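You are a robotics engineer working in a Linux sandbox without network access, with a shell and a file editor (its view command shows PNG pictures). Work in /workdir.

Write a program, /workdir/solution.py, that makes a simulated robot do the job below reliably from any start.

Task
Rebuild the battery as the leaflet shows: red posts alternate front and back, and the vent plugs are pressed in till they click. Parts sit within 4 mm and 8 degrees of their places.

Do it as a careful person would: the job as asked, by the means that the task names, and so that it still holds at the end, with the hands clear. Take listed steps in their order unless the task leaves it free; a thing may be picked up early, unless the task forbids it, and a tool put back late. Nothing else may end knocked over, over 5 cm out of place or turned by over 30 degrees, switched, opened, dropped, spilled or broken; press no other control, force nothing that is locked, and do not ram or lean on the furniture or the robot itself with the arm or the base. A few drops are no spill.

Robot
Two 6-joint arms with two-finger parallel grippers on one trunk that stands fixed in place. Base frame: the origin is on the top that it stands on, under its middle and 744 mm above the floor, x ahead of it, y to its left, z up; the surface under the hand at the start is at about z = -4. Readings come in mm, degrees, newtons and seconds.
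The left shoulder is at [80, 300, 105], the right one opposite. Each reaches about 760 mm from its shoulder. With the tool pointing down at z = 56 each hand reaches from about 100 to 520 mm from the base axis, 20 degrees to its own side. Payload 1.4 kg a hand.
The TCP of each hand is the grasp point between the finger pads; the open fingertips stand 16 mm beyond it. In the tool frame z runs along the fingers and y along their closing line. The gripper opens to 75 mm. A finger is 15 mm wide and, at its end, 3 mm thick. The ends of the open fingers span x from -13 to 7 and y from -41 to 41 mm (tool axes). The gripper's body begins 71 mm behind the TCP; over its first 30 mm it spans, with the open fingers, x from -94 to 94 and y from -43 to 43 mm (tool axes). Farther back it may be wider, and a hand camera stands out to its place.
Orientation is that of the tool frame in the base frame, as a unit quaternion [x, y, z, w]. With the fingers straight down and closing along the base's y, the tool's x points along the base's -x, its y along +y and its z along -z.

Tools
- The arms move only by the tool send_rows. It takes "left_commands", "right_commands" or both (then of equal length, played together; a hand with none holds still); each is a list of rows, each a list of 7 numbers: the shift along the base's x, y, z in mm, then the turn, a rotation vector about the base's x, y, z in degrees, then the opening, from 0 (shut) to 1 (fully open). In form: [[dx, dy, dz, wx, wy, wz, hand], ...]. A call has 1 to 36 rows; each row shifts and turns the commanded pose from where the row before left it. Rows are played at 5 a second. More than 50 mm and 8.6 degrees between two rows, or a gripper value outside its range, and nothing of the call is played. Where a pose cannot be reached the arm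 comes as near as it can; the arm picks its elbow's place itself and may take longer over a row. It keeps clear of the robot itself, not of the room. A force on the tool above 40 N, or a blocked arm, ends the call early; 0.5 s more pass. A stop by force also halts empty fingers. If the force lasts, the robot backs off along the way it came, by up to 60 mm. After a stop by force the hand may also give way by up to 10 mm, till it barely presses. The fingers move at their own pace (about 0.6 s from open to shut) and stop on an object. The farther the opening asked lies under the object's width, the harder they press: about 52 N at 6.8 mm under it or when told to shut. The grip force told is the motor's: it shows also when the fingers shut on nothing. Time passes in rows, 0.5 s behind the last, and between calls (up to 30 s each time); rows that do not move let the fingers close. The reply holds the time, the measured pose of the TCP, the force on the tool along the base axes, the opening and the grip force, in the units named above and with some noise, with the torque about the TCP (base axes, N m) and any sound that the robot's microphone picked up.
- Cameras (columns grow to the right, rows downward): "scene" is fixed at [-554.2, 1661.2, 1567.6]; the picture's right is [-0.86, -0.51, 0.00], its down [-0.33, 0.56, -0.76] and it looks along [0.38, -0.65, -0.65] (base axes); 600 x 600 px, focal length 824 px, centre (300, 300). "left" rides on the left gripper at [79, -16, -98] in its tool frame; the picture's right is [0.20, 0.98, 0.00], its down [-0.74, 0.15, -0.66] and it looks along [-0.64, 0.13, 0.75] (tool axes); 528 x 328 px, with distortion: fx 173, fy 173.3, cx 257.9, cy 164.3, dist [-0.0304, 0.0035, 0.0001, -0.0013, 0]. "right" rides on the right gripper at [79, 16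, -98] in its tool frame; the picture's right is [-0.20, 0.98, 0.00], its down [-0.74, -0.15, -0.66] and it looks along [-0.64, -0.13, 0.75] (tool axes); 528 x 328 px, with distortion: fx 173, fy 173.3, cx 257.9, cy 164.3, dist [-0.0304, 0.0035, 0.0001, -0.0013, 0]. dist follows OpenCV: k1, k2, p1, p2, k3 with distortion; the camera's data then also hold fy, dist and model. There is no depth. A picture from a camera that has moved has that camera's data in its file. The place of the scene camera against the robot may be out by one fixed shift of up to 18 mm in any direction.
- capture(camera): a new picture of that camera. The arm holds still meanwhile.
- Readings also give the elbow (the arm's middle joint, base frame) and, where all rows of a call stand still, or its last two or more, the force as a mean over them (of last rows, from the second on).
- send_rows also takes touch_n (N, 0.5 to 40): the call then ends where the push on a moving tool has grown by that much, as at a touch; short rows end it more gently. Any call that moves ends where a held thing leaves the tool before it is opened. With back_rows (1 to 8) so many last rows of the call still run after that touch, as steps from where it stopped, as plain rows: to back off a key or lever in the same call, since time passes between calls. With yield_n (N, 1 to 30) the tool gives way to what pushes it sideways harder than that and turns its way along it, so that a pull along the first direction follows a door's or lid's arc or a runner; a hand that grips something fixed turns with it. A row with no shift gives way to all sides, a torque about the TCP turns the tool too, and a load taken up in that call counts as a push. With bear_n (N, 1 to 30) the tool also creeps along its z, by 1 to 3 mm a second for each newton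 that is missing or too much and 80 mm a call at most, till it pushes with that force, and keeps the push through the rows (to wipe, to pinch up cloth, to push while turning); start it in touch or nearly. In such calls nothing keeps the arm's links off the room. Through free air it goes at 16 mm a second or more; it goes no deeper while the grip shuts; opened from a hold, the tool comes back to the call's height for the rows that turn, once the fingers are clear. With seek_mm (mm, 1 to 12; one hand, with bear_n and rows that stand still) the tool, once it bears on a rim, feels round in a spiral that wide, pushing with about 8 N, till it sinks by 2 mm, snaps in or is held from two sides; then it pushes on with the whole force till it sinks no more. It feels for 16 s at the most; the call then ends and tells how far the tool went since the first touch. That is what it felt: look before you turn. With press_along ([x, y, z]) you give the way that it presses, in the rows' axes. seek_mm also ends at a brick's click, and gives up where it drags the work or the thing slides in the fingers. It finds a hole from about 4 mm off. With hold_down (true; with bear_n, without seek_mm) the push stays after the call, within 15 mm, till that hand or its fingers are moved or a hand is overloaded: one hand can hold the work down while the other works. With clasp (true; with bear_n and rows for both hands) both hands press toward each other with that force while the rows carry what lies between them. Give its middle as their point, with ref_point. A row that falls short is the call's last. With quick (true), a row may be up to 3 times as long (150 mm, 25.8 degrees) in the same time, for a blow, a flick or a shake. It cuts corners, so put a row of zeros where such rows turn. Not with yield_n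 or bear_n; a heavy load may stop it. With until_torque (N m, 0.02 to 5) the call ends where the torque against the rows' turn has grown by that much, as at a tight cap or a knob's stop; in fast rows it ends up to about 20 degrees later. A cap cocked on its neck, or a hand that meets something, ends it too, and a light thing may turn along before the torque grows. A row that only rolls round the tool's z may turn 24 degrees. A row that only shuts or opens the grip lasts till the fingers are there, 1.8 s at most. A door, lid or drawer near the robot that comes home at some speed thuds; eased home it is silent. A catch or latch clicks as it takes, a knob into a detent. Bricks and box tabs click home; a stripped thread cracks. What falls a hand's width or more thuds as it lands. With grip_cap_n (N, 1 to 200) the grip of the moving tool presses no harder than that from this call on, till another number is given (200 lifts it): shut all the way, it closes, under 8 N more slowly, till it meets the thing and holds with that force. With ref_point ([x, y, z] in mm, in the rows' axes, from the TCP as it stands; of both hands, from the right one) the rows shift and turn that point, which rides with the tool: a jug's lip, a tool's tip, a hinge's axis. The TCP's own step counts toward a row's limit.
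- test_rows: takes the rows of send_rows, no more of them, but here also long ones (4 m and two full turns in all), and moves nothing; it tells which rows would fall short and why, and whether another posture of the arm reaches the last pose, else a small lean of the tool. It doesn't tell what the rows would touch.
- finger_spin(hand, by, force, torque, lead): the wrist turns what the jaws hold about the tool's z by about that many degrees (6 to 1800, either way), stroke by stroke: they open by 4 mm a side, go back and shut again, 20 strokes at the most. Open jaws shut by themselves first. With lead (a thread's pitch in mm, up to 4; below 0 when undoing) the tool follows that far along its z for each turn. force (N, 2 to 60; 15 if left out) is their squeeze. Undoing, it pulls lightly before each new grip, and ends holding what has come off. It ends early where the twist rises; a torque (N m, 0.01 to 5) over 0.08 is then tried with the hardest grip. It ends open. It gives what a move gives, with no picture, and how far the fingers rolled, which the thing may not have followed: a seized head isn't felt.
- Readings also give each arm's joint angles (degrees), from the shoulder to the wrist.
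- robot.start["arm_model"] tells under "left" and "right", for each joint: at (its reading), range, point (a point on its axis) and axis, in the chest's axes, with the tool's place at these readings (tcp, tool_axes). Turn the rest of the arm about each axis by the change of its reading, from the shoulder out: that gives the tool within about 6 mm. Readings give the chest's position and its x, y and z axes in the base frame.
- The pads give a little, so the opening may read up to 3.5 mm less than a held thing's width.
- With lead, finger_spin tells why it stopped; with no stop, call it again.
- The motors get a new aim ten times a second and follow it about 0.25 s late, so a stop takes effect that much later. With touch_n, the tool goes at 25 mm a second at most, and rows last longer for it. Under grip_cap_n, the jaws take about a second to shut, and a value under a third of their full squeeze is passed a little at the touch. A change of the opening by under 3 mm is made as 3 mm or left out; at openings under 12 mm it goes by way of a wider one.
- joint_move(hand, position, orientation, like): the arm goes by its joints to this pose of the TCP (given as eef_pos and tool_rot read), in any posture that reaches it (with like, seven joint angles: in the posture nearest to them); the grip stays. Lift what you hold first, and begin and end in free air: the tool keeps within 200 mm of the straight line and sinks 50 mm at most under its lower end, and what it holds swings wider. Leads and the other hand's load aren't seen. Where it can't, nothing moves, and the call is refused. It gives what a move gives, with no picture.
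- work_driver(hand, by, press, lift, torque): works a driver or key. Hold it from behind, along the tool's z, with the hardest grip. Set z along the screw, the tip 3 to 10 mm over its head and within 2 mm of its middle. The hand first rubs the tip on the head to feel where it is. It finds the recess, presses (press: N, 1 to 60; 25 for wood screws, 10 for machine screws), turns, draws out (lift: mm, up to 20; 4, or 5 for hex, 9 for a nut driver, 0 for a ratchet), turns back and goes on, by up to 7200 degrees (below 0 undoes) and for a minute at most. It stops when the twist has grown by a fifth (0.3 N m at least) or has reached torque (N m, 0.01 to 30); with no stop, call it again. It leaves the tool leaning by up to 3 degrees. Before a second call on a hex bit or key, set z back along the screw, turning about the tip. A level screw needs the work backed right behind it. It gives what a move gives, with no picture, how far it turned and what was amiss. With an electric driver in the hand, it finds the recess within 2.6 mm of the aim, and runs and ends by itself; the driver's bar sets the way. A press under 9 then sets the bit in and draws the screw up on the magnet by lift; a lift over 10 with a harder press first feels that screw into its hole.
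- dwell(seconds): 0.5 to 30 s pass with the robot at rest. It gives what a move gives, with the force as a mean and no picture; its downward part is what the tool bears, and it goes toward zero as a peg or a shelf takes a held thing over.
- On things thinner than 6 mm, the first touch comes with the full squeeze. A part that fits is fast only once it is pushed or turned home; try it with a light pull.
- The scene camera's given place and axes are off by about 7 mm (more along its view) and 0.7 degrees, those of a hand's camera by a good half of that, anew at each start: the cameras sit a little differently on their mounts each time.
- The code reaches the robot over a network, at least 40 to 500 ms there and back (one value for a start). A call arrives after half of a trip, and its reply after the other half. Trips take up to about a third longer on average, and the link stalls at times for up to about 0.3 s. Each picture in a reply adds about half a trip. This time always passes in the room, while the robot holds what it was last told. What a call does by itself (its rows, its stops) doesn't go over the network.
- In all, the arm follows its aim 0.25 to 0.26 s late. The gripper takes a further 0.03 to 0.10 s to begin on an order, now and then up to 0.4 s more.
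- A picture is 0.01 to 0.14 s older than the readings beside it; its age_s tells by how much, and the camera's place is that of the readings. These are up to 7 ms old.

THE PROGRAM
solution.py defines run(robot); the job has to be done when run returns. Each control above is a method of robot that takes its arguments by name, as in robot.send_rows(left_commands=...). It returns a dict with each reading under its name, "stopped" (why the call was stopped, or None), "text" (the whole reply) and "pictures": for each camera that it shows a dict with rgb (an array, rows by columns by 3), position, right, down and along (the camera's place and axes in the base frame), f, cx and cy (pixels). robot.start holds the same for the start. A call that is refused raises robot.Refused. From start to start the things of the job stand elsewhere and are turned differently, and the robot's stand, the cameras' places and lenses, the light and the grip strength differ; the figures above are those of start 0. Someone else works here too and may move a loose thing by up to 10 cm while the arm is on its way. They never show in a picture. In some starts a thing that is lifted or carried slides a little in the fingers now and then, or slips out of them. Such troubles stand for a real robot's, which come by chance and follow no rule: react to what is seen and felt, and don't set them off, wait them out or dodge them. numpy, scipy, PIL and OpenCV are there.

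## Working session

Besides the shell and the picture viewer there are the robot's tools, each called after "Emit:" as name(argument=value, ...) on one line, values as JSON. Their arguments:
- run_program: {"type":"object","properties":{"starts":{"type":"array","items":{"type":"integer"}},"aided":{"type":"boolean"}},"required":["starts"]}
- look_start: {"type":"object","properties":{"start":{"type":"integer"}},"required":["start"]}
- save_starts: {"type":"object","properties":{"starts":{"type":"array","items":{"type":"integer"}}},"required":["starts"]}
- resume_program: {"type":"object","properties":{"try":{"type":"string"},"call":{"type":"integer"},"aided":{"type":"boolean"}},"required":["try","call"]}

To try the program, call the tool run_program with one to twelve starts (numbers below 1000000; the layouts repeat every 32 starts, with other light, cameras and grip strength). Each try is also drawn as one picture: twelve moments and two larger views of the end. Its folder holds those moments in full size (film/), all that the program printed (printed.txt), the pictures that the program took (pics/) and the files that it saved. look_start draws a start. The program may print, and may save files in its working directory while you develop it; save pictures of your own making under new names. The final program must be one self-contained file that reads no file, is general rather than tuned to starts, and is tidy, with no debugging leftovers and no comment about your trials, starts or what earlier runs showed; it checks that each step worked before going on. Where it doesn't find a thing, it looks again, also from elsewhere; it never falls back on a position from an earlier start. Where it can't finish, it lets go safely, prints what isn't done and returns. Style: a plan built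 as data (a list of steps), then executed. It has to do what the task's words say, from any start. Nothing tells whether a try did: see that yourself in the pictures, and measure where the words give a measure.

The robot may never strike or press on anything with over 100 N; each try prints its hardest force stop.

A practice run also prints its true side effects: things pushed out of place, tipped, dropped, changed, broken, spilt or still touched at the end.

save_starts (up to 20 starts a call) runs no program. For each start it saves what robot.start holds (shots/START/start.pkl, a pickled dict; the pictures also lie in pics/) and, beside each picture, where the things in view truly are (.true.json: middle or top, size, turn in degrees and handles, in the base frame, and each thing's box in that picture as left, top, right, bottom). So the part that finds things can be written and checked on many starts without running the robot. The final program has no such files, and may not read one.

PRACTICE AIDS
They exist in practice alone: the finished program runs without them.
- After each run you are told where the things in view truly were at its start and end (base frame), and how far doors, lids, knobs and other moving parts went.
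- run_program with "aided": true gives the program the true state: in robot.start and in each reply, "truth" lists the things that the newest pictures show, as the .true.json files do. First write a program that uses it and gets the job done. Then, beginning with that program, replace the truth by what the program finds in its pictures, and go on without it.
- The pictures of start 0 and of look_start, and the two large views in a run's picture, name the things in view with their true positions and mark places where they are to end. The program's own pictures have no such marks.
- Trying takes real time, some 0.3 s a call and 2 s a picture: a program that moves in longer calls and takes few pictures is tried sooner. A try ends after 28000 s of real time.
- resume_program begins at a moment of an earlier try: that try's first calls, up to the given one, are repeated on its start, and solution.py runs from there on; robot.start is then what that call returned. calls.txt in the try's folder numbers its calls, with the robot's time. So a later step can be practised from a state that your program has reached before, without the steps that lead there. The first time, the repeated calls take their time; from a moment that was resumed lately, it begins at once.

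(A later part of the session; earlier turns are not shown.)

```bash
cd /workdir/dev; wc -l src/*.py; cat src/k_job.py
```

```text
   179 src/a_geometry.py
   256 src/b_camera.py
   228 src/c_shapes.py
   258 src/d_arm.py
   150 src/e_fit.py
   297 src/f_scene.py
    57 src/g_world.py
   380 src/h_plan.py
    27 src/i_steps.py
   157 src/j_bench.py
   350 src/k_job.py
  2339 total


# --------------------------------------------------------------------------------------------------
# Handling the parts
# --------------------------------------------------------------------------------------------------

ATTEMPTS, SURVEYS = 30, 3
MASSES = {PACK: 0.5, LID: 0.1}
PUSHES = {PLUG: 36.0, COVER: 24.0}
TAPS = {PACK: 5, LID: 6, LINK: 6, PLUG: 12, COVER: 8}


def inspect(bench, arm, thing):
    """The thing as a close look shows it, with a low score if it isn't there."""
    views, others, lean = [bench.look(arm)], bench.others(thing), 1.0 + 40.0 / thing.shape.radius
    seen = search(thing, views, [3.0, 3.0, 0.8, lean, lean, 4.0], others, starts=4)
    seen.score *= min(1.0, 0.3 + colour_match(seen, views, others))
    seen = at_rest(seen, views, others)
    trace(' look', seen.score, difference(seen.pose, thing.pose), miss(seen)); snap('look', views[0], [seen])  #DEV
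    return seen


def approach(bench, move):
    """Goes over the part and corrects its pose; tells whether the move still suits it."""
    arm, thing = move.arm, move.thing
    bench.park(but=arm)
    arm.opening, arm.bias = move.grip.opening, np.zeros(6)
    above = lifted(thing.pose @ move.grip.tool, LIFT)
    outlook = viewpoint(bench.world, arm, thing, above)
    bench.travel(arm, arm.near(outlook))
    seen = inspect(bench, arm, thing)
    if seen.score < SURE:
        raise Mishap("it is not where it was")
    moved = norm(apply(settled(seen), thing.shape.skin[:, :3]) - apply(thing.pose, thing.shape.skin[:, :3])).max()
    thing.pose = settled(seen)
    bench.replanning = moved > (14.0 if bench.replanning else 6.0)
    if not bench.replanning and outlook is not above:
        bench.travel(arm, arm.near(lifted(thing.pose @ move.grip.tool, LIFT)))
    return not bench.replanning


def grasp(move):
    arm, tool = move.arm, move.thing.pose @ move.grip.tool
    arm.settle(lifted(tool, 20.0), min(1.5, 0.2 * (move.grip.opening - move.grip.width)))
    if norm(arm.miss[:3] * [1, 1, 0.6]) > 6.0:
        raise Mishap("the hand is held up above it")
    arm.creep(tool, 6.0)
    trace(' at grasp', -arm.miss)  #DEV
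    for gain, tolerance in ((0.7, 1.5), (0.4, 3.0)):
        if tolerance < norm(arm.miss[:3]) < 13.0:
            arm.learn(gain)
            arm.creep(tool, 6.0)
            trace(' at grasp', -arm.miss)  #DEV
    if norm(difference(arm.tool, tool)[:3]) > 4.5:
        raise Mishap("the fingers don't get round it")
    arm.grip(0.0)
    trace(' width', arm.width, -arm.miss, arm.robot.last[arm.hand + '_grip_force'])  #DEV
    if not -4.0 < arm.width - move.grip.width < 2.5:
        raise Mishap("the fingers did not close on it")
    arm.held, arm.clicked = inv(arm.tool) @ tool @ inv(move.grip.final), False


def let_go(arm, spare, rise):
    arm.load = 0.0
    arm.grip(arm.width + spare)
    arm.bias = np.zeros(6)
    arm.play(arm.line(lifted(arm.target, rise), 12.0))


def swung_poses(move):
    """How a pack may sit in the fingers that hold its posts: turned between them, and round a single post."""
    pivot, held = shift(z=5.0), move.arm.held
    hanging = max(fan(150, 5), key=lambda swing: move.arm.tool[2, :3] @ turn(1, swing) @ held[:3, 2])
    turns = [(swing, spin) for swing in {*fan(36, 12), *(hanging + fan(12, 12))} for spin in fan(60 * (move.grip.width < 20.0), 20)]
    return [pivot @ pose(turn(1, swing) @ from_rotvec(spin * held[:3, 2])) @ inv(pivot) @ held
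            for swing, spin in sorted(turns, key=norm)]


def measure_held(bench, move, doubt):
    """Takes a picture and corrects how the part sits in the fingers; returns the picture."""
    arm, thing = move.arm, move.thing
    view = bench.look(arm)
    tool, unmasked = arm.tool_at(view.joints), copy(view)
    unmasked.clear, others = np.ones_like(view.clear), [Thing(gripper_shape(arm.width), tool), *bench.others(thing)]
    spread = np.kron(np.eye(2), tool[:3, :3]) @ np.diag([1.5, 1.5, 1.5, 1.5, 6.0 if move.grip.by_posts else 2.5, 2.5])
    seen = search(Thing(thing.shape, tool @ arm.held), [unmasked], doubt * spread, others)
    for held in swung_poses(move) if move.grip.by_posts else [arm.held]:
        if seen.score < 0.47 + 0.1 * move.grip.by_posts:
            again = search(Thing(thing.shape, tool @ held), [unmasked], 2.5 * spread, others, starts=8 - 7 * move.grip.by_posts)
            seen = max(seen, again, key=lambda each: each.score)
    trace(' held', seen.score, difference(inv(tool) @ seen.pose, arm.held), miss(seen), arm.width); snap('held', unmasked, [seen])  #DEV
    if seen.score < 0.47:
        raise Mishap("it doesn't sit right in the fingers")
    arm.held, thing.pose = inv(tool) @ seen.pose, seen.pose
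    return view


def sighted_goal(bench, view, move):
    """The move's goal, corrected by where this view shows the battery."""
    base = [thing for thing in bench.fixed if thing.shape in (CASE, LID)][-1]
    spread = [2.5, 2.5, 1.5, 0.5, 0.5, 1.0] if base.shape is LID else [2.0, 2.0, 0.3, 0.2, 0.2, 0.6]
    seen = fit(base, [view], spread, bench.others(base))
    trace(' base', seen.score, difference(seen.pose, base.pose))  #DEV
    return pose(turn(2, difference(seen.pose, base.pose)[5]) @ move.goal[:3, :3], (seen.pose @ inv(base.pose) @ move.goal)[:3, 3])


def lower(move, tool):
    """Lowers the held part into its seat and pushes it home; tells whether it went in.
    A plug that can't be pushed hard enough in this grip is left standing in its hole."""
    arm, shape, entry = move.arm, move.thing.shape, move.entry
    arm.settle(lifted(tool, entry + 6.0), 0.8)
    for height in [entry - 10.0] * (entry > 20.0) + [release_height(shape, inv(arm.held), entry) - 1.0]:
        arm.creep(lifted(tool, height), 3.0 if height > entry - 30.0 else 8.0)
        trace(' lowered', height, difference(arm.tool @ arm.held, lifted(tool, height) @ arm.held))  #DEV
        if (arm.tool @ arm.held - arm.target @ arm.held)[2, 3] > min(0.5 * entry, 6.0) + 4.0 * (shape is COVER):
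            return False
    force = arm.press(PUSHES[shape]) if shape in PUSHES and not arm.clicked else 0.0
    return arm.clicked or force < 30.0


def likeliest_offset(caught, spacing, sight):
    """Where a seat most likely is, from where it was sighted, given the offsets at which the part caught
    on its rim. The camera errs most along its line of sight."""
    grid = np.mgrid[-4:4.1:0.25, -4:4.1:0.25].reshape(2, -1).T
    odds = np.exp(0.18 * (grid @ sight[:2] * norm(sight[:2])) ** 2 - 0.25 * norm(grid) ** 2)
    for offset in caught:
        odds *= 1.0 - 0.8 * np.exp(-0.6 * norm(grid - offset / spacing) ** 2)
    return spacing * grid[np.argmax(odds)]


def insert(bench, move):
    """Takes the held part to its seat and sets it in, aiming anew where it catches. The height at which
    a small part catches also tells by how much the camera misjudged its distance."""
    arm, shape, entry = move.arm, move.thing.shape, move.entry
    bench.travel(arm, arm.near(lifted(move.goal @ inv(arm.held), entry + 18.0)), move)
    goal, caught, misjudged = move.goal, [], np.zeros(2)
    for _ in range(TAPS[shape]):
        arm.settle(lifted(goal @ inv(arm.held), entry + 10.0), 2.5)
        view = measure_held(bench, move, 0.4 if caught else 0.8)
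        goal, sight = sighted_goal(bench, view, move), unit(move.thing.place - view.pose[:3, 3])
        aim = likeliest_offset(caught, 1.1 + 0.02 * entry, sight) - misjudged
        if lower(move, shift(*aim) @ goal @ inv(arm.held)):
            move.thing.pose = move.goal
            return
        reached = (arm.tool @ arm.held - goal)[:3, 3]
        if shape is PLUG and reached[2] > 3.0 and sight[2] < -0.4:
            misjudged = np.clip(entry - 1.0 - reached[2], -2.0, 3.5) * sight[:2] / min(sight[2], -0.55)
        caught.append((aim + reached[:2]) / 2 + misjudged)
        trace(' caught', aim, reached, misjudged)  #DEV
    raise Mishap("it doesn't go in")


def in_seat(thing, seat):
    steps = difference(thing.pose, seat @ SYMMETRIES[thing.shape])
    turned = norm(steps[:, 3:5]) + np.abs(steps[:, 5]) * (thing.shape not in (PLUG, COVER))
    return norm(steps[0, :2]) < 3.2 and -6.0 < steps[0, 2] < 2.8 and turned.min() < 8.0


def check_seat(bench, move):
    """Looks at the part that was just set in, and notes where it truly is; a tight one needs time to sink."""
    thing = move.thing
    for _ in range(3):
        view = bench.look(move.arm)
        goal = sighted_goal(bench, view, move)
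        seen = search(Thing(thing.shape, goal), [view], [1.2, 1.2, 3.0, 2.0, 2.0, 2.0], bench.others(thing), starts=4)
        trace(' after', seen.score, difference(seen.pose, goal), miss(thing), move.arm.clicked); snap('after', view, [seen])  #DEV
        thing.pose = move.goal @ inv(goal) @ seen.pose
        if seen.score > SURE and in_seat(thing, move.goal):
            return
        move.arm.play([move.arm.aim] * 12)
    if seen.score < SURE:
        bench.forget(thing)
        raise Mishap("it is not where it was put")


def put_down(bench, move, goal):
    """Sets the held part on the bench, and lets the bench take its weight."""
    arm = move.arm
    for _ in range(3):
        goal = resting_place(bench.world, move, goal, 6.0) if move.grip.by_posts else goal
        tool = goal @ inv(arm.held)
        above = lifted(tool, max(25.0, (DROOP + 15.0) * move.grip.by_posts - tool[2, 3]))
        bench.travel(arm, arm.near(above), move)
        arm.settle(above, 5.0)
        with suppress(Mishap):
            measure_held(bench, move, 1.0)
        if norm(difference(above @ arm.held, goal)[3:]) < 8.0 + 0.1 * tilt_to_go(move.thing.shape, goal):
            break
    arm.play(arm.line(lifted(goal @ inv(arm.held), 15.0), 12.0))
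    for arm.load in sorted({arm.load, 0.3 * arm.load}, reverse=True):
        arm.creep(lifted(goal @ inv(arm.held), -1.0), 4.0)
    trace(' put down', -arm.miss, miss(Thing(move.thing.shape, goal)))  #DEV
    move.thing.pose = goal
    if arm.miss[2] < -8.0:
        arm.creep(lifted(arm.tool, -2.0), 12.0)
        bench.unclear = move.thing.place


def check_rest(bench, move):
    """Looks how a part that was let go aslant or on its side has come to rest."""
    seen = inspect(bench, move.arm, move.thing)
    if seen.score < CERTAIN:
        bench.forget(move.thing)
        bench.unclear = move.thing.place
    else:
        move.thing.pose = settled(seen)


def carry(bench, move):
    """Takes the part to its goal and lets it go there."""
    arm, thing = move.arm, move.thing
    grasp(move)
    arm.load, move.origin = MASSES.get(thing.shape, 0.0), move.goal if move.grip.by_posts else thing.pose
    path = arm.line(lifted(arm.target, LIFT), 10.0)
    arm.play(np.vstack([path, path[-1]]))
    if arm.load:
        measure_held(bench, move, 1.0)
    if move.entry:
        insert(bench, move)
    else:
        put_down(bench, move, move.goal)
    move.origin = None
    let_go(arm, 6.0 if move.entry else move.grip.opening - arm.width, max(LIFT, move.entry - 30.0))
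    if move.entry and not arm.clicked:
        check_seat(bench, move)
    elif not move.entry and thing.shape is not PACK and tilt_to_go(thing.shape, move.goal) > 1.0:
        check_rest(bench, move)


def push_home(move):
    """Presses in a plug that stands in its hole."""
    grasp(move)
    move.arm.press(PUSHES[PLUG])
    if not move.arm.clicked:
        raise Mishap("it doesn't click")
    move.thing.pose = move.goal
    let_go(move.arm, 6.0, LIFT)


def slide(bench, move):
    """Slides a link along the bench under the shut fingers."""
    arm, tool = move.arm, move.thing.pose @ move.grip.tool
    arm.settle(lifted(tool, 15.0), 1.5)
    for place in (move.thing.pose, move.goal):
        arm.creep(lifted(place @ move.grip.tool, -7.0), 5.0)
        trace(' slide', -arm.miss)  #DEV
    move.thing.pose = arm.tool @ inv(move.grip.tool)
    bench.unclear = move.thing.place
    arm.play(arm.line(lifted(arm.tool, LIFT), 12.0))


def make_move(bench, move):
    thing = move.thing
    in_hole = norm(difference(thing.pose, move.goal)[:3] * [1, 1, 0.4]) < 3.0 and tilt_to_go(thing.shape, thing.pose) < 10.0
    if not move.grip.width:
        slide(bench, move)
    elif thing.shape is PLUG and move.entry and in_hole and len(thing.failures) < 3:
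        push_home(move)
    else:
        carry(bench, move)


def recover(bench):
    """After a mishap: puts back what the hand still carries, unless it has clicked home, and withdraws the hand."""
    move = bench.unfinished
    if move:
        arm, origin, move.origin = move.arm, move.origin, None
        arm.regain_command()
        if arm.clicked and move.thing.shape is PLUG and move.entry:
            move.thing.pose = move.goal
        elif arm.holding and origin is not None:
            arm.play(arm.line(lifted(arm.target, 25.0), 12.0))
            put_down(bench, move, resting_place(bench.world, move, origin, -6.0))
        else:
            bench.unclear = arm.tool[:3, 3]
            if norm(bench.unclear[:2] - move.thing.place[:2]) > 100.0 and origin is not None:
                bench.forget(move.thing)
        let_go(arm, 8.0 * arm.holding, LIFT)
        bench.unfinished = None


def advance(bench, step, surveys):
    """Makes one move toward the step's end; tells whether there was one to make."""
    seat = bench.case.pose @ step.seat
    bench.expected = Thing(step.shape, seat)
    parts = [thing for thing in bench.loose(step.shape) if len(thing.failures) < 4 + 2 * surveys and (surveys or thing.score > CERTAIN)]
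    parts.sort(key=lambda thing: (len(thing.failures), norm(thing.place - seat[:3, 3])))
    move = parts and next_move(bench.world, bench.arms, parts, seat, step.entry)
    if move:
        bench.unfinished, tool = move, move.thing.pose @ move.grip.tool
        trace('==', step.name, move.arm.hand, move.thing.place, 'w%d' % move.grip.width, 'tilt %d>%d' % (angle_between(tool[:3, 2], -UP), angle_between((move.goal @ move.grip.final)[:3, 2], -UP)), move.cost, 'SEAT' if move.entry else 'posts' if move.grip.by_posts else 'relay', 'part %d>%d' % (angle_between(move.thing.pose[:3, 2], UP), angle_between(move.goal[:3, 2], UP)))  #DEV
        move.thing.failures.append((move.arm.hand, tool, move.grip.opening))
        if approach(bench, move):
            make_move(bench, move)
        move.thing.failures.pop()
        bench.unfinished = None
    return bool(move)


def seated_part(bench, step):
    """The part that sits in the step's seat as it should, if any."""
    if bench.fixed and (not step.clicks or any(arm.clicked for arm in bench.arms)):
        return next((thing for thing in bench.loose(step.shape) if in_seat(thing, bench.case.pose @ step.seat)), None)
    return None


def carry_out(bench, step):
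    """Works at one step of the plan; tells whether its part is in its seat in the end."""
    surveys = 0
    for arm in bench.arms:
        arm.clicked = False
    for _ in range(ATTEMPTS):
        try:
            recover(bench)
            if bench.unclear is not None:
                bench.look_around(bench.unclear)
                bench.unclear = None
            part = seated_part(bench, step)
            if part:
                part.pose = bench.case.pose @ step.seat
                bench.fixed.append(part)
                return True
            if not (bench.fixed and advance(bench, step, surveys)):
                surveys += 1
                if surveys > SURVEYS:
                    break
                bench.survey()
        except (Mishap, bench.robot.Refused, np.linalg.LinAlgError) as mishap:
            print(f"{step.name}: {mishap}")
            trace('MISHAP', mishap)  #DEV
    return False


def withdraw(bench):
    """Empties the hands and takes them clear of the work."""
    for _ in range(3):
        with suppress(Mishap, bench.robot.Refused):
            recover(bench)
            if bench.world:
                bench.park()
            return


def run(robot):
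    bench, plan = Bench(robot), build_plan()
    while plan and carry_out(bench, plan[0]):
        trace('DONE', plan[0].name); dump(bench)  #DEV
        plan.pop(0)
    withdraw(bench)
    print("Not done: " + ", ".join(step.name for step in plan) if plan else "The battery is rebuilt.")
```

```bash
cd /workdir/dev; cat src/f_scene.py src/g_world.py
```

```text
# --------------------------------------------------------------------------------------------------
# Finding the parts and the obstacles
# --------------------------------------------------------------------------------------------------


class Votes:
    """For each small cube of space over an area: the share of the views that show each colour there."""

    CELL, REACH = 3.0, 450.0

    def __init__(self, views, area, top, known=()):
        self.corner = np.append(area[0], self.CELL / 2)
        self.size = np.append(np.ceil((area[1] - area[0]) / self.CELL), top / self.CELL).astype(int)
        packed = np.zeros(self.size[::-1], np.uint64)
        for view in views[-85:]:
            self._add(view, view.clear & ~silhouette(view, known), packed)
        self.percent = packed[..., None].view(np.uint8)
        self.seen = self.percent[..., ANY] // 3
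        for layer in self.percent:
            layer[:] = 100.0 * layer / np.maximum(layer[..., ANY:], 9)
            layer[..., ANY] -= np.minimum(layer[..., GREEN] + layer[..., WOOD], layer[..., ANY])
        self.places = np.mgrid[:self.size[0], :self.size[1]].T * self.CELL + area[0]
        bare = ndimage.binary_opening(self.percent[1, ..., GREEN] + self.percent[1, ..., WOOD] > 55, iterations=2)
        in_reach = np.min([norm(self.places - arm_base(hand)[:2]) for hand in SIDE], 0) < 780.0
        self.worth_a_look = (ndimage.distance_transform_edt(~bare) * self.CELL < 90.0) & in_reach
        self.floor = np.zeros(bare.shape)
        for case in (thing for thing in known if thing.shape is CASE):
            local = (self.places - case.place[:2]) @ case.pose[:2, :2]
            self.floor[(np.abs(local) < CASE.high[:2]).all(-1)] = CASE_HEIGHT + 5.0

    def _add(self, view, clear, packed):
        """Adds up to three votes a colour; the eight counts of a cube are the bytes of one number."""
        height, width = view.clear.shape
        lens = np.array([[view.focal[0], 0, width / 2 + 12], [0, view.focal[1], height / 2], [0, 0, 1]])
        camera = lens @ inv(view.pose)[:3]
        u, v = np.meshgrid(np.arange(width + 24.0), np.arange(height))
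        rays = np.stack([u, v, 1 + 0 * u], -1) @ inv(camera[:, :3]).T
        pixels = view.project(view.pose[:3, 3] + rays).astype(np.float32)
        classes = colour_classes(cv2.remap(view.rgb, pixels, None, cv2.INTER_LINEAR), view.light)
        classes[..., GREY] *= 1.0 - np.maximum(classes[..., WHITE], 0.6 * classes[..., BLACK])
        classes[..., ANY] = 1.0
        usable = cv2.remap(clear, pixels, None, cv2.INTER_NEAREST) * (rays[..., 2] < -0.1)
        ballots = np.ascontiguousarray((3 * classes + 0.5).astype(np.uint8) * usable[..., None]).view(np.float64)
        low, high = (np.clip(self.index(view.pose[:3, 3] + way), 0, self.size) for way in (-self.REACH, self.REACH))
        for level in range(min(self.size[2], self.index(view.pose[:3, 3])[2] - 5) if (high > low).all() else 0):
            origin = np.append(self.corner + self.CELL * np.array([low[0], low[1], level]), 1.0)
            packed[level, low[1]:high[1], low[0]:high[0]] += cv2.warpPerspective(
                ballots, np.column_stack([self.CELL * camera[:, :2], camera @ origin]), (high - low)[:2].tolist(),
                flags=cv2.INTER_NEAREST | cv2.WARP_INVERSE_MAP).view(np.uint64)

    def index(self, points):
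        return np.round((points - self.corner) / self.CELL).astype(int)

    def cubes(self, points):
        return np.clip(self.index(points), 0, self.size - 1) @ self.percent.strides[2::-1]

    def blobs(self, colour, width, top, least):
        """Places, clearest first, where a patch of the colour about so wide stands out below the top."""
        cells = 2 * round(width / self.CELL / 2) - 1
        share = self.percent[:round((top + self.floor.max()) / self.CELL), :, :, colour].astype(np.int16)
        contrast = np.array([cv2.blur(layer, (cells, cells)) - cv2.blur(layer, (3 * cells + 4,) * 2) for layer in 10 * share])
        contrast = ndimage.uniform_filter1d(contrast, 3, axis=0)
        peaks = (contrast == ndimage.maximum_filter(contrast, (9, cells + 2, cells + 2))) & (contrast > 1000 * least)
        heights = self.CELL * np.arange(len(peaks))[:, None, None]
        peaks &= self.worth_a_look & (heights >= self.floor) & (heights < self.floor + top)
        found = []
        for place in (np.argwhere(peaks)[:, ::-1] * self.CELL + self.corner)[np.argsort(-contrast[peaks])]:
            if all(norm(place - other) > 0.8 * width for other in found):
                found.append(place)
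        return found

    def likeness(self, shape, poses, probes):
        """How well, at each pose, the colours end where the shape's skin is."""
        colours = np.where(probes[:, 6] == BLACK, ANY, probes[:, 6]).astype(int)
        points, normals = apply(poses, probes[:, :3]), probes[:, 3:6] @ poses[:, :3, :3].transpose(0, 2, 1)
        weights = ramp(normals[..., 2], -0.7, -0.3) / np.bincount(colours)[colours] ** 0.8
        inside, outside = self.cubes(points - 1.5 * normals), self.cubes(points + 5.0 * normals)
        percent = self.percent.ravel()
        contrast = 0.01 * percent[inside + colours] - 0.003 * percent[outside + colours] - 0.004 * percent[outside + ANY]
        column, row, _ = np.clip(self.index(poses[:, :3, 3]), 0, self.size - 1).T
        lowest = points[..., 2].min(1) - self.floor[row, column]
        return np.sum(contrast * weights, 1) / weights.sum(1) - 0.03 * np.maximum(np.abs(lowest - 9.0) - 10.0, 0.0)


@dataclass(frozen=True)
class Kind:
    """A kind of part: a mark by which it is spotted, and the ways in which it can rest."""
    name: str
    count: int
    colour: int
    mark: tuple
    mark_width: float
    mark_top: float
    rests: tuple
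    lean: float


STANDING, ON_FACE, ON_SIDE = (np.eye(3),), tuple(turn(1, [90.0, -90.0, 50.0, -50.0])), tuple(turn(0, [90.0, -90.0]))
PLUG_PROPPED = 64.5     # the tilt of a plug that lies on the rim of its head and the tip of its stem
ANY_WAY_UP = tuple(turn(0, [0.0, 180.0, 90.0, PLUG_PROPPED, 135.0]))
KINDS = {
    CASE: Kind("case", 1, BLACK, (0.0, 0.0, 0.0), 70.0, 100.0, STANDING, 0.0),
    LID: Kind("lid", 1, GREY, (0.0, 0.0, -3.0), 70.0, 45.0, STANDING, 5.0),
    PACK: Kind("plate pack", 6, RED, (0.0, POST_OFFSET, 19.0), 12.0, 105.0, STANDING + ON_FACE + ON_SIDE, 12.0),
    PLUG: Kind("vent plug", 6, YELLOW, (0.0, 0.0, 3.0), 14.0, 60.0, ANY_WAY_UP, 6.0),
    COVER: Kind("plus cover", 1, RED, (0.0, 0.0, 0.0), 14.0, 60.0, ANY_WAY_UP, 6.0),
    LINK: Kind("link", 5, GREY, (0.0, 0.0, 0.0), 12.0, 30.0, STANDING + ON_SIDE[:1], 4.0),
}


def likely_poses(votes, shape, mark_place):
    """For each way of resting, the pose with its mark near this place that suits the votes best."""
    kind, chance = KINDS[shape], np.random.default_rng(0)
    rarity = np.bincount(shape.skin[:, 6].astype(int))[shape.skin[:, 6].astype(int)] ** -0.6
    probes = shape.skin[chance.choice(len(rarity), min(len(rarity), 130), False, rarity / rarity.sum())]
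    spread = np.array([0.3 * kind.mark_width] * 2 + [4.0, kind.lean, kind.lean, 12.0])
    if shape is CASE:
        spread[2], mark_place = 0.0, np.append(mark_place[:2], CASE_HEIGHT)
    found = []
    for rest in kind.rests:
        marks = pose(turn(2, np.arange(0.0, 360.0, 10.0)) @ rest, mark_place)
        for scale in (1.0, 1.0, 0.7, 0.45, 0.25, 0.12):
            marks = np.vstack([marks, nudged(marks[np.arange(100) % len(marks)], scale * spread * chance.normal(size=(100, 6)))])
            poses = marks @ shift(*-np.array(kind.mark))
            scores = votes.likeness(shape, poses, probes)
            marks = marks[np.argsort(-scores)[:round(10 * scale)]]
            if scores.max() < 0.15 and shape is not CASE:
                break
        found.append(Thing(shape, poses[np.argmax(scores)], scores.max()))
    return found


def nearest_views(views, place, count, things=()):
    """The nearest views that show the place, from as different directions as may be."""
    views = [view for view in views if in_sight(view, place[None], things)[0]]
    sights = np.array([view.pose[:3, 3] - place for view in views]).reshape(-1, 3)
    cost, chosen = norm(sights), []
    for _ in range(min(count, len(views))):
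        best = np.argmin(cost)
        chosen.append(views[best])
        cost = cost + 150.0 * ramp(-angle_between(unit(sights), unit(sights[best])), -25.0, 0.0)
        cost[best] = np.inf
    return chosen


def judged(thing, views, others):
    """The fitted thing, its score lowered where its colours are wrong or it is sunk into the bench."""
    sunk = -apply(thing.pose, thing.shape.skin[:, :3])[:, 2].min()
    thing.score *= min(1.0, 0.3 + colour_match(thing, views, others)) * (1.0 - 0.3 * ramp(sunk, 1.5, 6.0))
    return thing


def refined(thing, views, others, doubt=1.0):
    """The thing fitted to the views, coarsely and then finely."""
    lean = KINDS[thing.shape].lean
    spread = np.array([3.0, 3.0, 3.0 + 0.04 * thing.shape.radius, 0.6 * lean, 0.6 * lean, 6.0])
    if thing.shape is CASE:
        spread[2:5] = 0.01
    for share in (doubt, 0.5):
        thing = fit(thing, views, share * spread, others)
    return judged(thing, views, others)


def patch_match(thing, views, others):
    """How well a plug or cover coincides with the patch of its colour that the views show at its place."""
    screen, common, either = np.mgrid[-20:20.1:1.25, -20:20.1:1.25, 16:17].reshape(3, -1).T, 0.0, 1.0
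    for view in views:
        sight = unit(thing.place - view.pose[:3, 3])
        across = unit(np.cross(sight, view.pose[:3, 0]))
        points = thing.place + screen[norm(screen[:, :2]) < 21.0] @ [across, np.cross(sight, across), sight]
        points = points[in_sight(view, points - 24.0 * unit(points - view.pose[:3, 3]), others)]
        coloured = colour_classes(sample(view.rgb, view.project(points)), view.light)[:, KINDS[thing.shape].colour]
        covered = ~in_sight(view, points, [thing])
        common, either = common + np.minimum(coloured, covered).sum(), either + np.maximum(coloured, covered).sum()
    return common / either


def hollowness(cover, views, others):
    """How surely the cover's lower end looks open (above 0) or closed: whether its middle is darker than its rim."""
    spokes, evidence = turn(2, np.arange(0.0, 360.0, 30.0))[..., 0], 0.0
    points = apply(cover.pose, np.vstack([2.5 * spokes, 7.0 * spokes]) - 10.6 * UP)
    for view in views:
        sight = view.pose[:3, 3] - points[0]
        if unit(sight) @ -cover.pose[:3, 2] > 0.3 and in_sight(view, points, others).all():
            middle, rim = np.median(np.log(sample(view.rgb, view.project(points))[:, 0] + 6.0).reshape(2, -1), 1)
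            evidence += (rim - middle - 0.1) * (sight @ cover.pose[:3, 2] / norm(sight) ** 2) ** 2
    return evidence


def at_rest(thing, views, others):
    """A plug or cover on end or on its side, whichever suits the views; aslant only if that is clearly better.
    A single view says less than several, so it is slower to overturn what was believed."""
    def merit(each):
        alike = each.pose[:3, 2] @ thing.pose[:3, 2] > 0.85
        unlikely = each is thing or (each.place[2] > 16.0 and each.pose[2, 2] < 0.85)
        return patch_match(each, views, others) + 0.6 * each.score - 0.06 * unlikely + (0.09 * alike - 0.35 * each.score) / len(views)

    if thing.shape not in (PLUG, COVER) or not views:
        return thing
    middle, spread = shift(z=4.2 * (thing.shape is PLUG)), [2.5, 2.5, 0.8 if len(views) == 1 else 2.5, 1.0, 1.0, 12.0]
    sides = [turn(2, np.arange(0.0, 360.0, 30.0)) @ turn(0, tilt) for tilt in (90.0, PLUG_PROPPED)[:1 + (thing.shape is PLUG)]]
    rests = pose(np.vstack([turn(0, [0.0, 180.0]), *sides]), (thing.pose @ middle)[:3, 3]) @ inv(middle)
    plainly_upright = thing.pose[2, 2] > 0.98 and thing.score > 0.72
    fits = [judged(fit(Thing(thing.shape, rest), views, spread, others), views, others) for rest in rests[:1 if plainly_upright else None]]
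    thing.fits = [(merit(each), each) for each in fits + [thing]]  #DEV
    best = max([thing] + fits, key=merit)
    ends = [best, Thing(COVER, best.pose @ pose(turn(0, 180.0)), best.score)]
    return max(ends, key=lambda cover: hollowness(cover, views, others)) if thing.shape is COVER else best


def overlap(a, b):
    """Whether one thing's middle lies in the other."""
    return any(one.shape.distance(apply(inv(one.pose), [other.place]))[0] < 4.0 for one, other in ((a, b), (b, a)))


def find_parts(votes, views, shape, count, known, hunches):
    """Up to count parts of this shape apart from the known things: the surest of the hunches and of what the views show."""
    kind = KINDS[shape]
    guesses = [likely_poses(votes, shape, place) for place in votes.blobs(kind.colour, kind.mark_width, kind.mark_top, 0.2)[:120]]
    guesses = sorted((guess for each in guesses for guess in each if guess.score > max(g.score for g in each) - 0.15),
                     key=lambda guess: -guess.score)
    tried, found, spots = [], [], 0
    for guess in guesses:
        alike = [other for other in tried if norm(other.place - guess.place) < 0.6 * shape.radius]
        if len(alike) >= 5 or (not alike and spots >= count + 4) or any(overlap(guess, other) for other in known):
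            continue
        spots += not alike
        tried.append(guess)
        found.append(refined(guess, nearest_views(views, guess.place, 8, known), known))
        found[-1].lk = guess.score  #DEV
    found = [thing for thing in found if not any(overlap(thing, other) for other in known)]
    kept = []
    for thing in sorted(found + [hunch for hunch in hunches if hunch.shape is shape], key=lambda thing: -thing.score):
        if len(kept) < count and thing.score > 0.3 and not any(overlap(thing, other) for other in known + kept if other.shape is shape):
            kept.append(at_rest(thing, nearest_views(views, thing.place, 12, known), known))
    return kept


def wall_behind(votes):
    """The direction in which the wall lies, and how far off: the bench's far edge."""
    bench = ndimage.binary_opening(votes.percent[0, ..., GREEN] > 55, iterations=3)
    edge = votes.places[bench & ~np.roll(bench, -1, 1)]
    ways = turn(2, np.arange(-25.0, 25.1, 0.25))[:, :2, 0]
    counts = np.array([np.histogram(edge @ way, np.arange(640.0, 820.0, 2.0))[0] for way in ways], float)
    best, step = np.unravel_index(np.argmax(ndimage.gaussian_filter1d(counts, 1.0)), counts.shape)
    return ways[best], 642.0 + 2.0 * step


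def leaflet_heights(votes):
    """The height of the wall and of the leaflets that lean back before it, at each of the votes' places."""
    backward, far = wall_behind(votes)
    axes = np.array([backward, [-backward[1], backward[0]]])
    first = np.array([far - 264.0, -1200.0])
    grid = np.moveaxis(np.mgrid[:100, :800], 0, -1) * votes.CELL + first
    bare = np.uint8(votes.percent[0, ..., GREEN] + votes.percent[0, ..., WOOD] > 25)
    cubes = (grid @ axes - votes.corner[:2]) / votes.CELL
    solid = 1 - sample(cv2.medianBlur(bare, 3), cubes, cv2.INTER_NEAREST)
    solid[:22] &= sample(votes.seen[0], cubes[:22], cv2.INTER_NEAREST) >= 2
    solid[32:] = ndimage.binary_closing(solid[45:80].mean(0) > 0.7, np.ones(9))
    solid = cv2.morphologyEx(cv2.morphologyEx(solid, cv2.MORPH_OPEN, np.ones((3, 9))), cv2.MORPH_CLOSE, np.ones((25, 1)))
    solid = cv2.morphologyEx(solid, cv2.MORPH_OPEN, np.ones((41, 41)))
    heights = np.float32(np.minimum(2.2 * votes.CELL * np.cumsum(solid, 0), 290.0))
    local = (votes.places @ axes.T - first) / votes.CELL
    return np.where(votes.places @ backward > far + 5.0, 999.0, sample(heights, local[..., ::-1], cv2.INTER_NEAREST))


def obstacle_heights(votes, things):
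    """The height of everything but these things, at each of the votes' places."""
    heights, rising = np.zeros(votes.places.shape[:2], np.float32), True
    for level, (percent, seen) in enumerate(zip(votes.percent, votes.seen)):
        bare = 0.01 * percent[..., GREEN] + 0.01 * percent[..., WOOD] * (level > 1)
        rising = rising & (bare * seen < np.maximum(1.4, 0.22 * seen)) & (seen >= 2)
        heights += votes.CELL * rising
    heights, leaflets = ndimage.grey_opening(heights, (2, 2)), leaflet_heights(votes)
    heights[ndimage.binary_dilation(leaflets > 0)] = 0.0
    heights[(votes.places[..., 0] < 60.0) & (norm(votes.places) > 60.0)] = 0.0
    # Seen from above, a small flat thing looks like a mound: it is only as high as it is near its rim.
    labels = ndimage.label(heights > 12.0)[0]
    rim = ndimage.distance_transform_cdt(labels > 0) == 3
    for mound in (labels == label for label in np.unique(labels[rim])):
        if mound.sum() < 1500 and votes.percent[2, ..., RED][mound].mean() < 25:
            heights[mound] = np.minimum(heights[mound], np.percentile(heights[rim & mound], 25))
    wood = ndimage.binary_opening((votes.percent[2, ..., WOOD] > 60) & (leaflets == 0))
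    pieces = ndimage.label(wood)[0]
    heights[wood & (np.bincount(pieces.ravel())[pieces] < 150)] = 13.0
    for thing in (thing for thing in things if apply(thing.pose, thing.shape.skin[:, :3])[:, 2].min() > 4.0):
        local = apply(inv(thing.pose), np.insert(votes.places, 2, thing.place[2], axis=-1))
        heights[(norm(local - np.clip(local, thing.shape.low, thing.shape.high)) < 6.0) & (heights < 6.0)] = 6.0
    for hand in SIDE:
        plate = np.abs(votes.places - arm_base(hand)[:2]) < [48.0, 114.0]
        heights[plate.all(-1) & (votes.percent[0, ..., GREEN] < 30)] = 20.0
        heights[norm(votes.places - arm_base(hand)[:2]) < 36.0] = 75.0
    heights[norm(votes.places - [-12.0, 0.0]) < 30.0] = 130.0
    heights[norm(votes.places - [-55.0, 0.0]) < 30.0] = 999.0
    return np.maximum(heights, leaflets)


class World:
    """What is on the bench: the known things and the distance to everything else."""

    FAR, SQUEEZE = 72.0, 7.0

    def __init__(self, things, heights):
        self.things, self.heights = things, heights
        cell, back = Votes.CELL, round(self.FAR / Votes.CELL)
        self.field, squares = np.zeros((125,) + heights.shape, np.int8), []
        for level, layer in enumerate(self.field):
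            solid = heights >= cell * max(level, 1)
            outside, inside = (cell * cv2.distanceTransform(np.uint8(each), cv2.DIST_L2, 5) - 1.5 for each in (~solid, solid))
            squares = [np.clip(outside, 0.0, self.FAR) ** 2] + squares[:back]
            nearest = np.min([each + (cell * down) ** 2 for down, each in enumerate(squares)], 0)
            layer[:] = np.where(solid, -np.minimum(np.minimum(inside, heights - cell * level), self.FAR), np.sqrt(nearest))

    def distance(self, points):
        cubes = np.round((points - np.append(AREA[0], 0.0)) / Votes.CELL).astype(int)
        return self.field.ravel()[np.clip(cubes, 0, np.array(self.field.shape[::-1]) - 1) @ self.field.strides[::-1]]

    def room(self, points, wanted, without=()):
        """For each set of points (n x m x 3): the least by which they have more room than wanted (up to 10 mm)."""
        room = np.minimum(np.minimum(self.distance(points) - wanted, 4.0 * (points[..., 2] - wanted)), 10.0).min(1)
        low, high = (points - wanted[:, None]).min(1), (points + wanted[:, None]).max(1)
        for thing in self.things:
            shape = thing.shape
            near = np.flatnonzero((norm(np.clip(thing.place, low, high) - thing.place) < shape.radius + room) & (room > -self.SQUEEZE))
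            if len(near) and thing not in without:
                local = apply(inv(thing.pose), points[near])
                boxed = norm(local - np.clip(local, shape.low, shape.high))
                which, point = np.nonzero(boxed - wanted < room[near, None])
                if len(which):
                    distance = np.maximum(shape.distance(local[which, point]), np.where(boxed > 0, boxed, -9.0)[which, point])
                    np.minimum.at(room, near[which], distance - wanted[point])
        return room


def lattice(low, high, spacing):
    """Points on the surface of a box."""
    steps = [np.linspace(a, b, int(np.ceil(abs(b - a) / spacing)) + 1) for a, b in zip(low, high)]
    points = np.stack(np.meshgrid(*steps), -1).reshape(-1, 3)
    return points[(np.isclose(points, low) | np.isclose(points, high)).any(1)]


def gripper_hull(opening):
    """Points on the gripper in tool axes, each with the room that it needs (n x 4)."""
    pieces = []
    for z in (14.0, 10.0, 5.0, 0.0, -7.0, -15.0, -24.0, -34.0, -44.0, -54.0):
        back, front, thickness = (np.interp(-z, -FINGER[:, 0], FINGER[:, k]) for k in (1, 2, 3))
        ring = lattice((back, opening / 2, z), (front, opening / 2 + thickness, z), 8.0 - 0.25 * z)
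        pieces += [(ring * [1, side, 1], 1.8 - 0.07 * z) for side in (-1, 1)]
    pieces += [(lattice((-87, -34, -76), (0, 34, -76), 18.0), 16.0), (lattice((-82, -10, -98), (-82, 10, -98), 20.0), 20.0),
               (lattice((-44, 0, -150), (-44, 0, -110), 20.0), 36.0), (lattice((0, 0, -120), (60, 0, -120), 20.0), 22.0),
               (lattice((86, -17, -110), (86, 17, -110), 20.0), 27.0)]
    return np.vstack([np.column_stack([points, np.full(len(points), room)]) for points, room in pieces])
```

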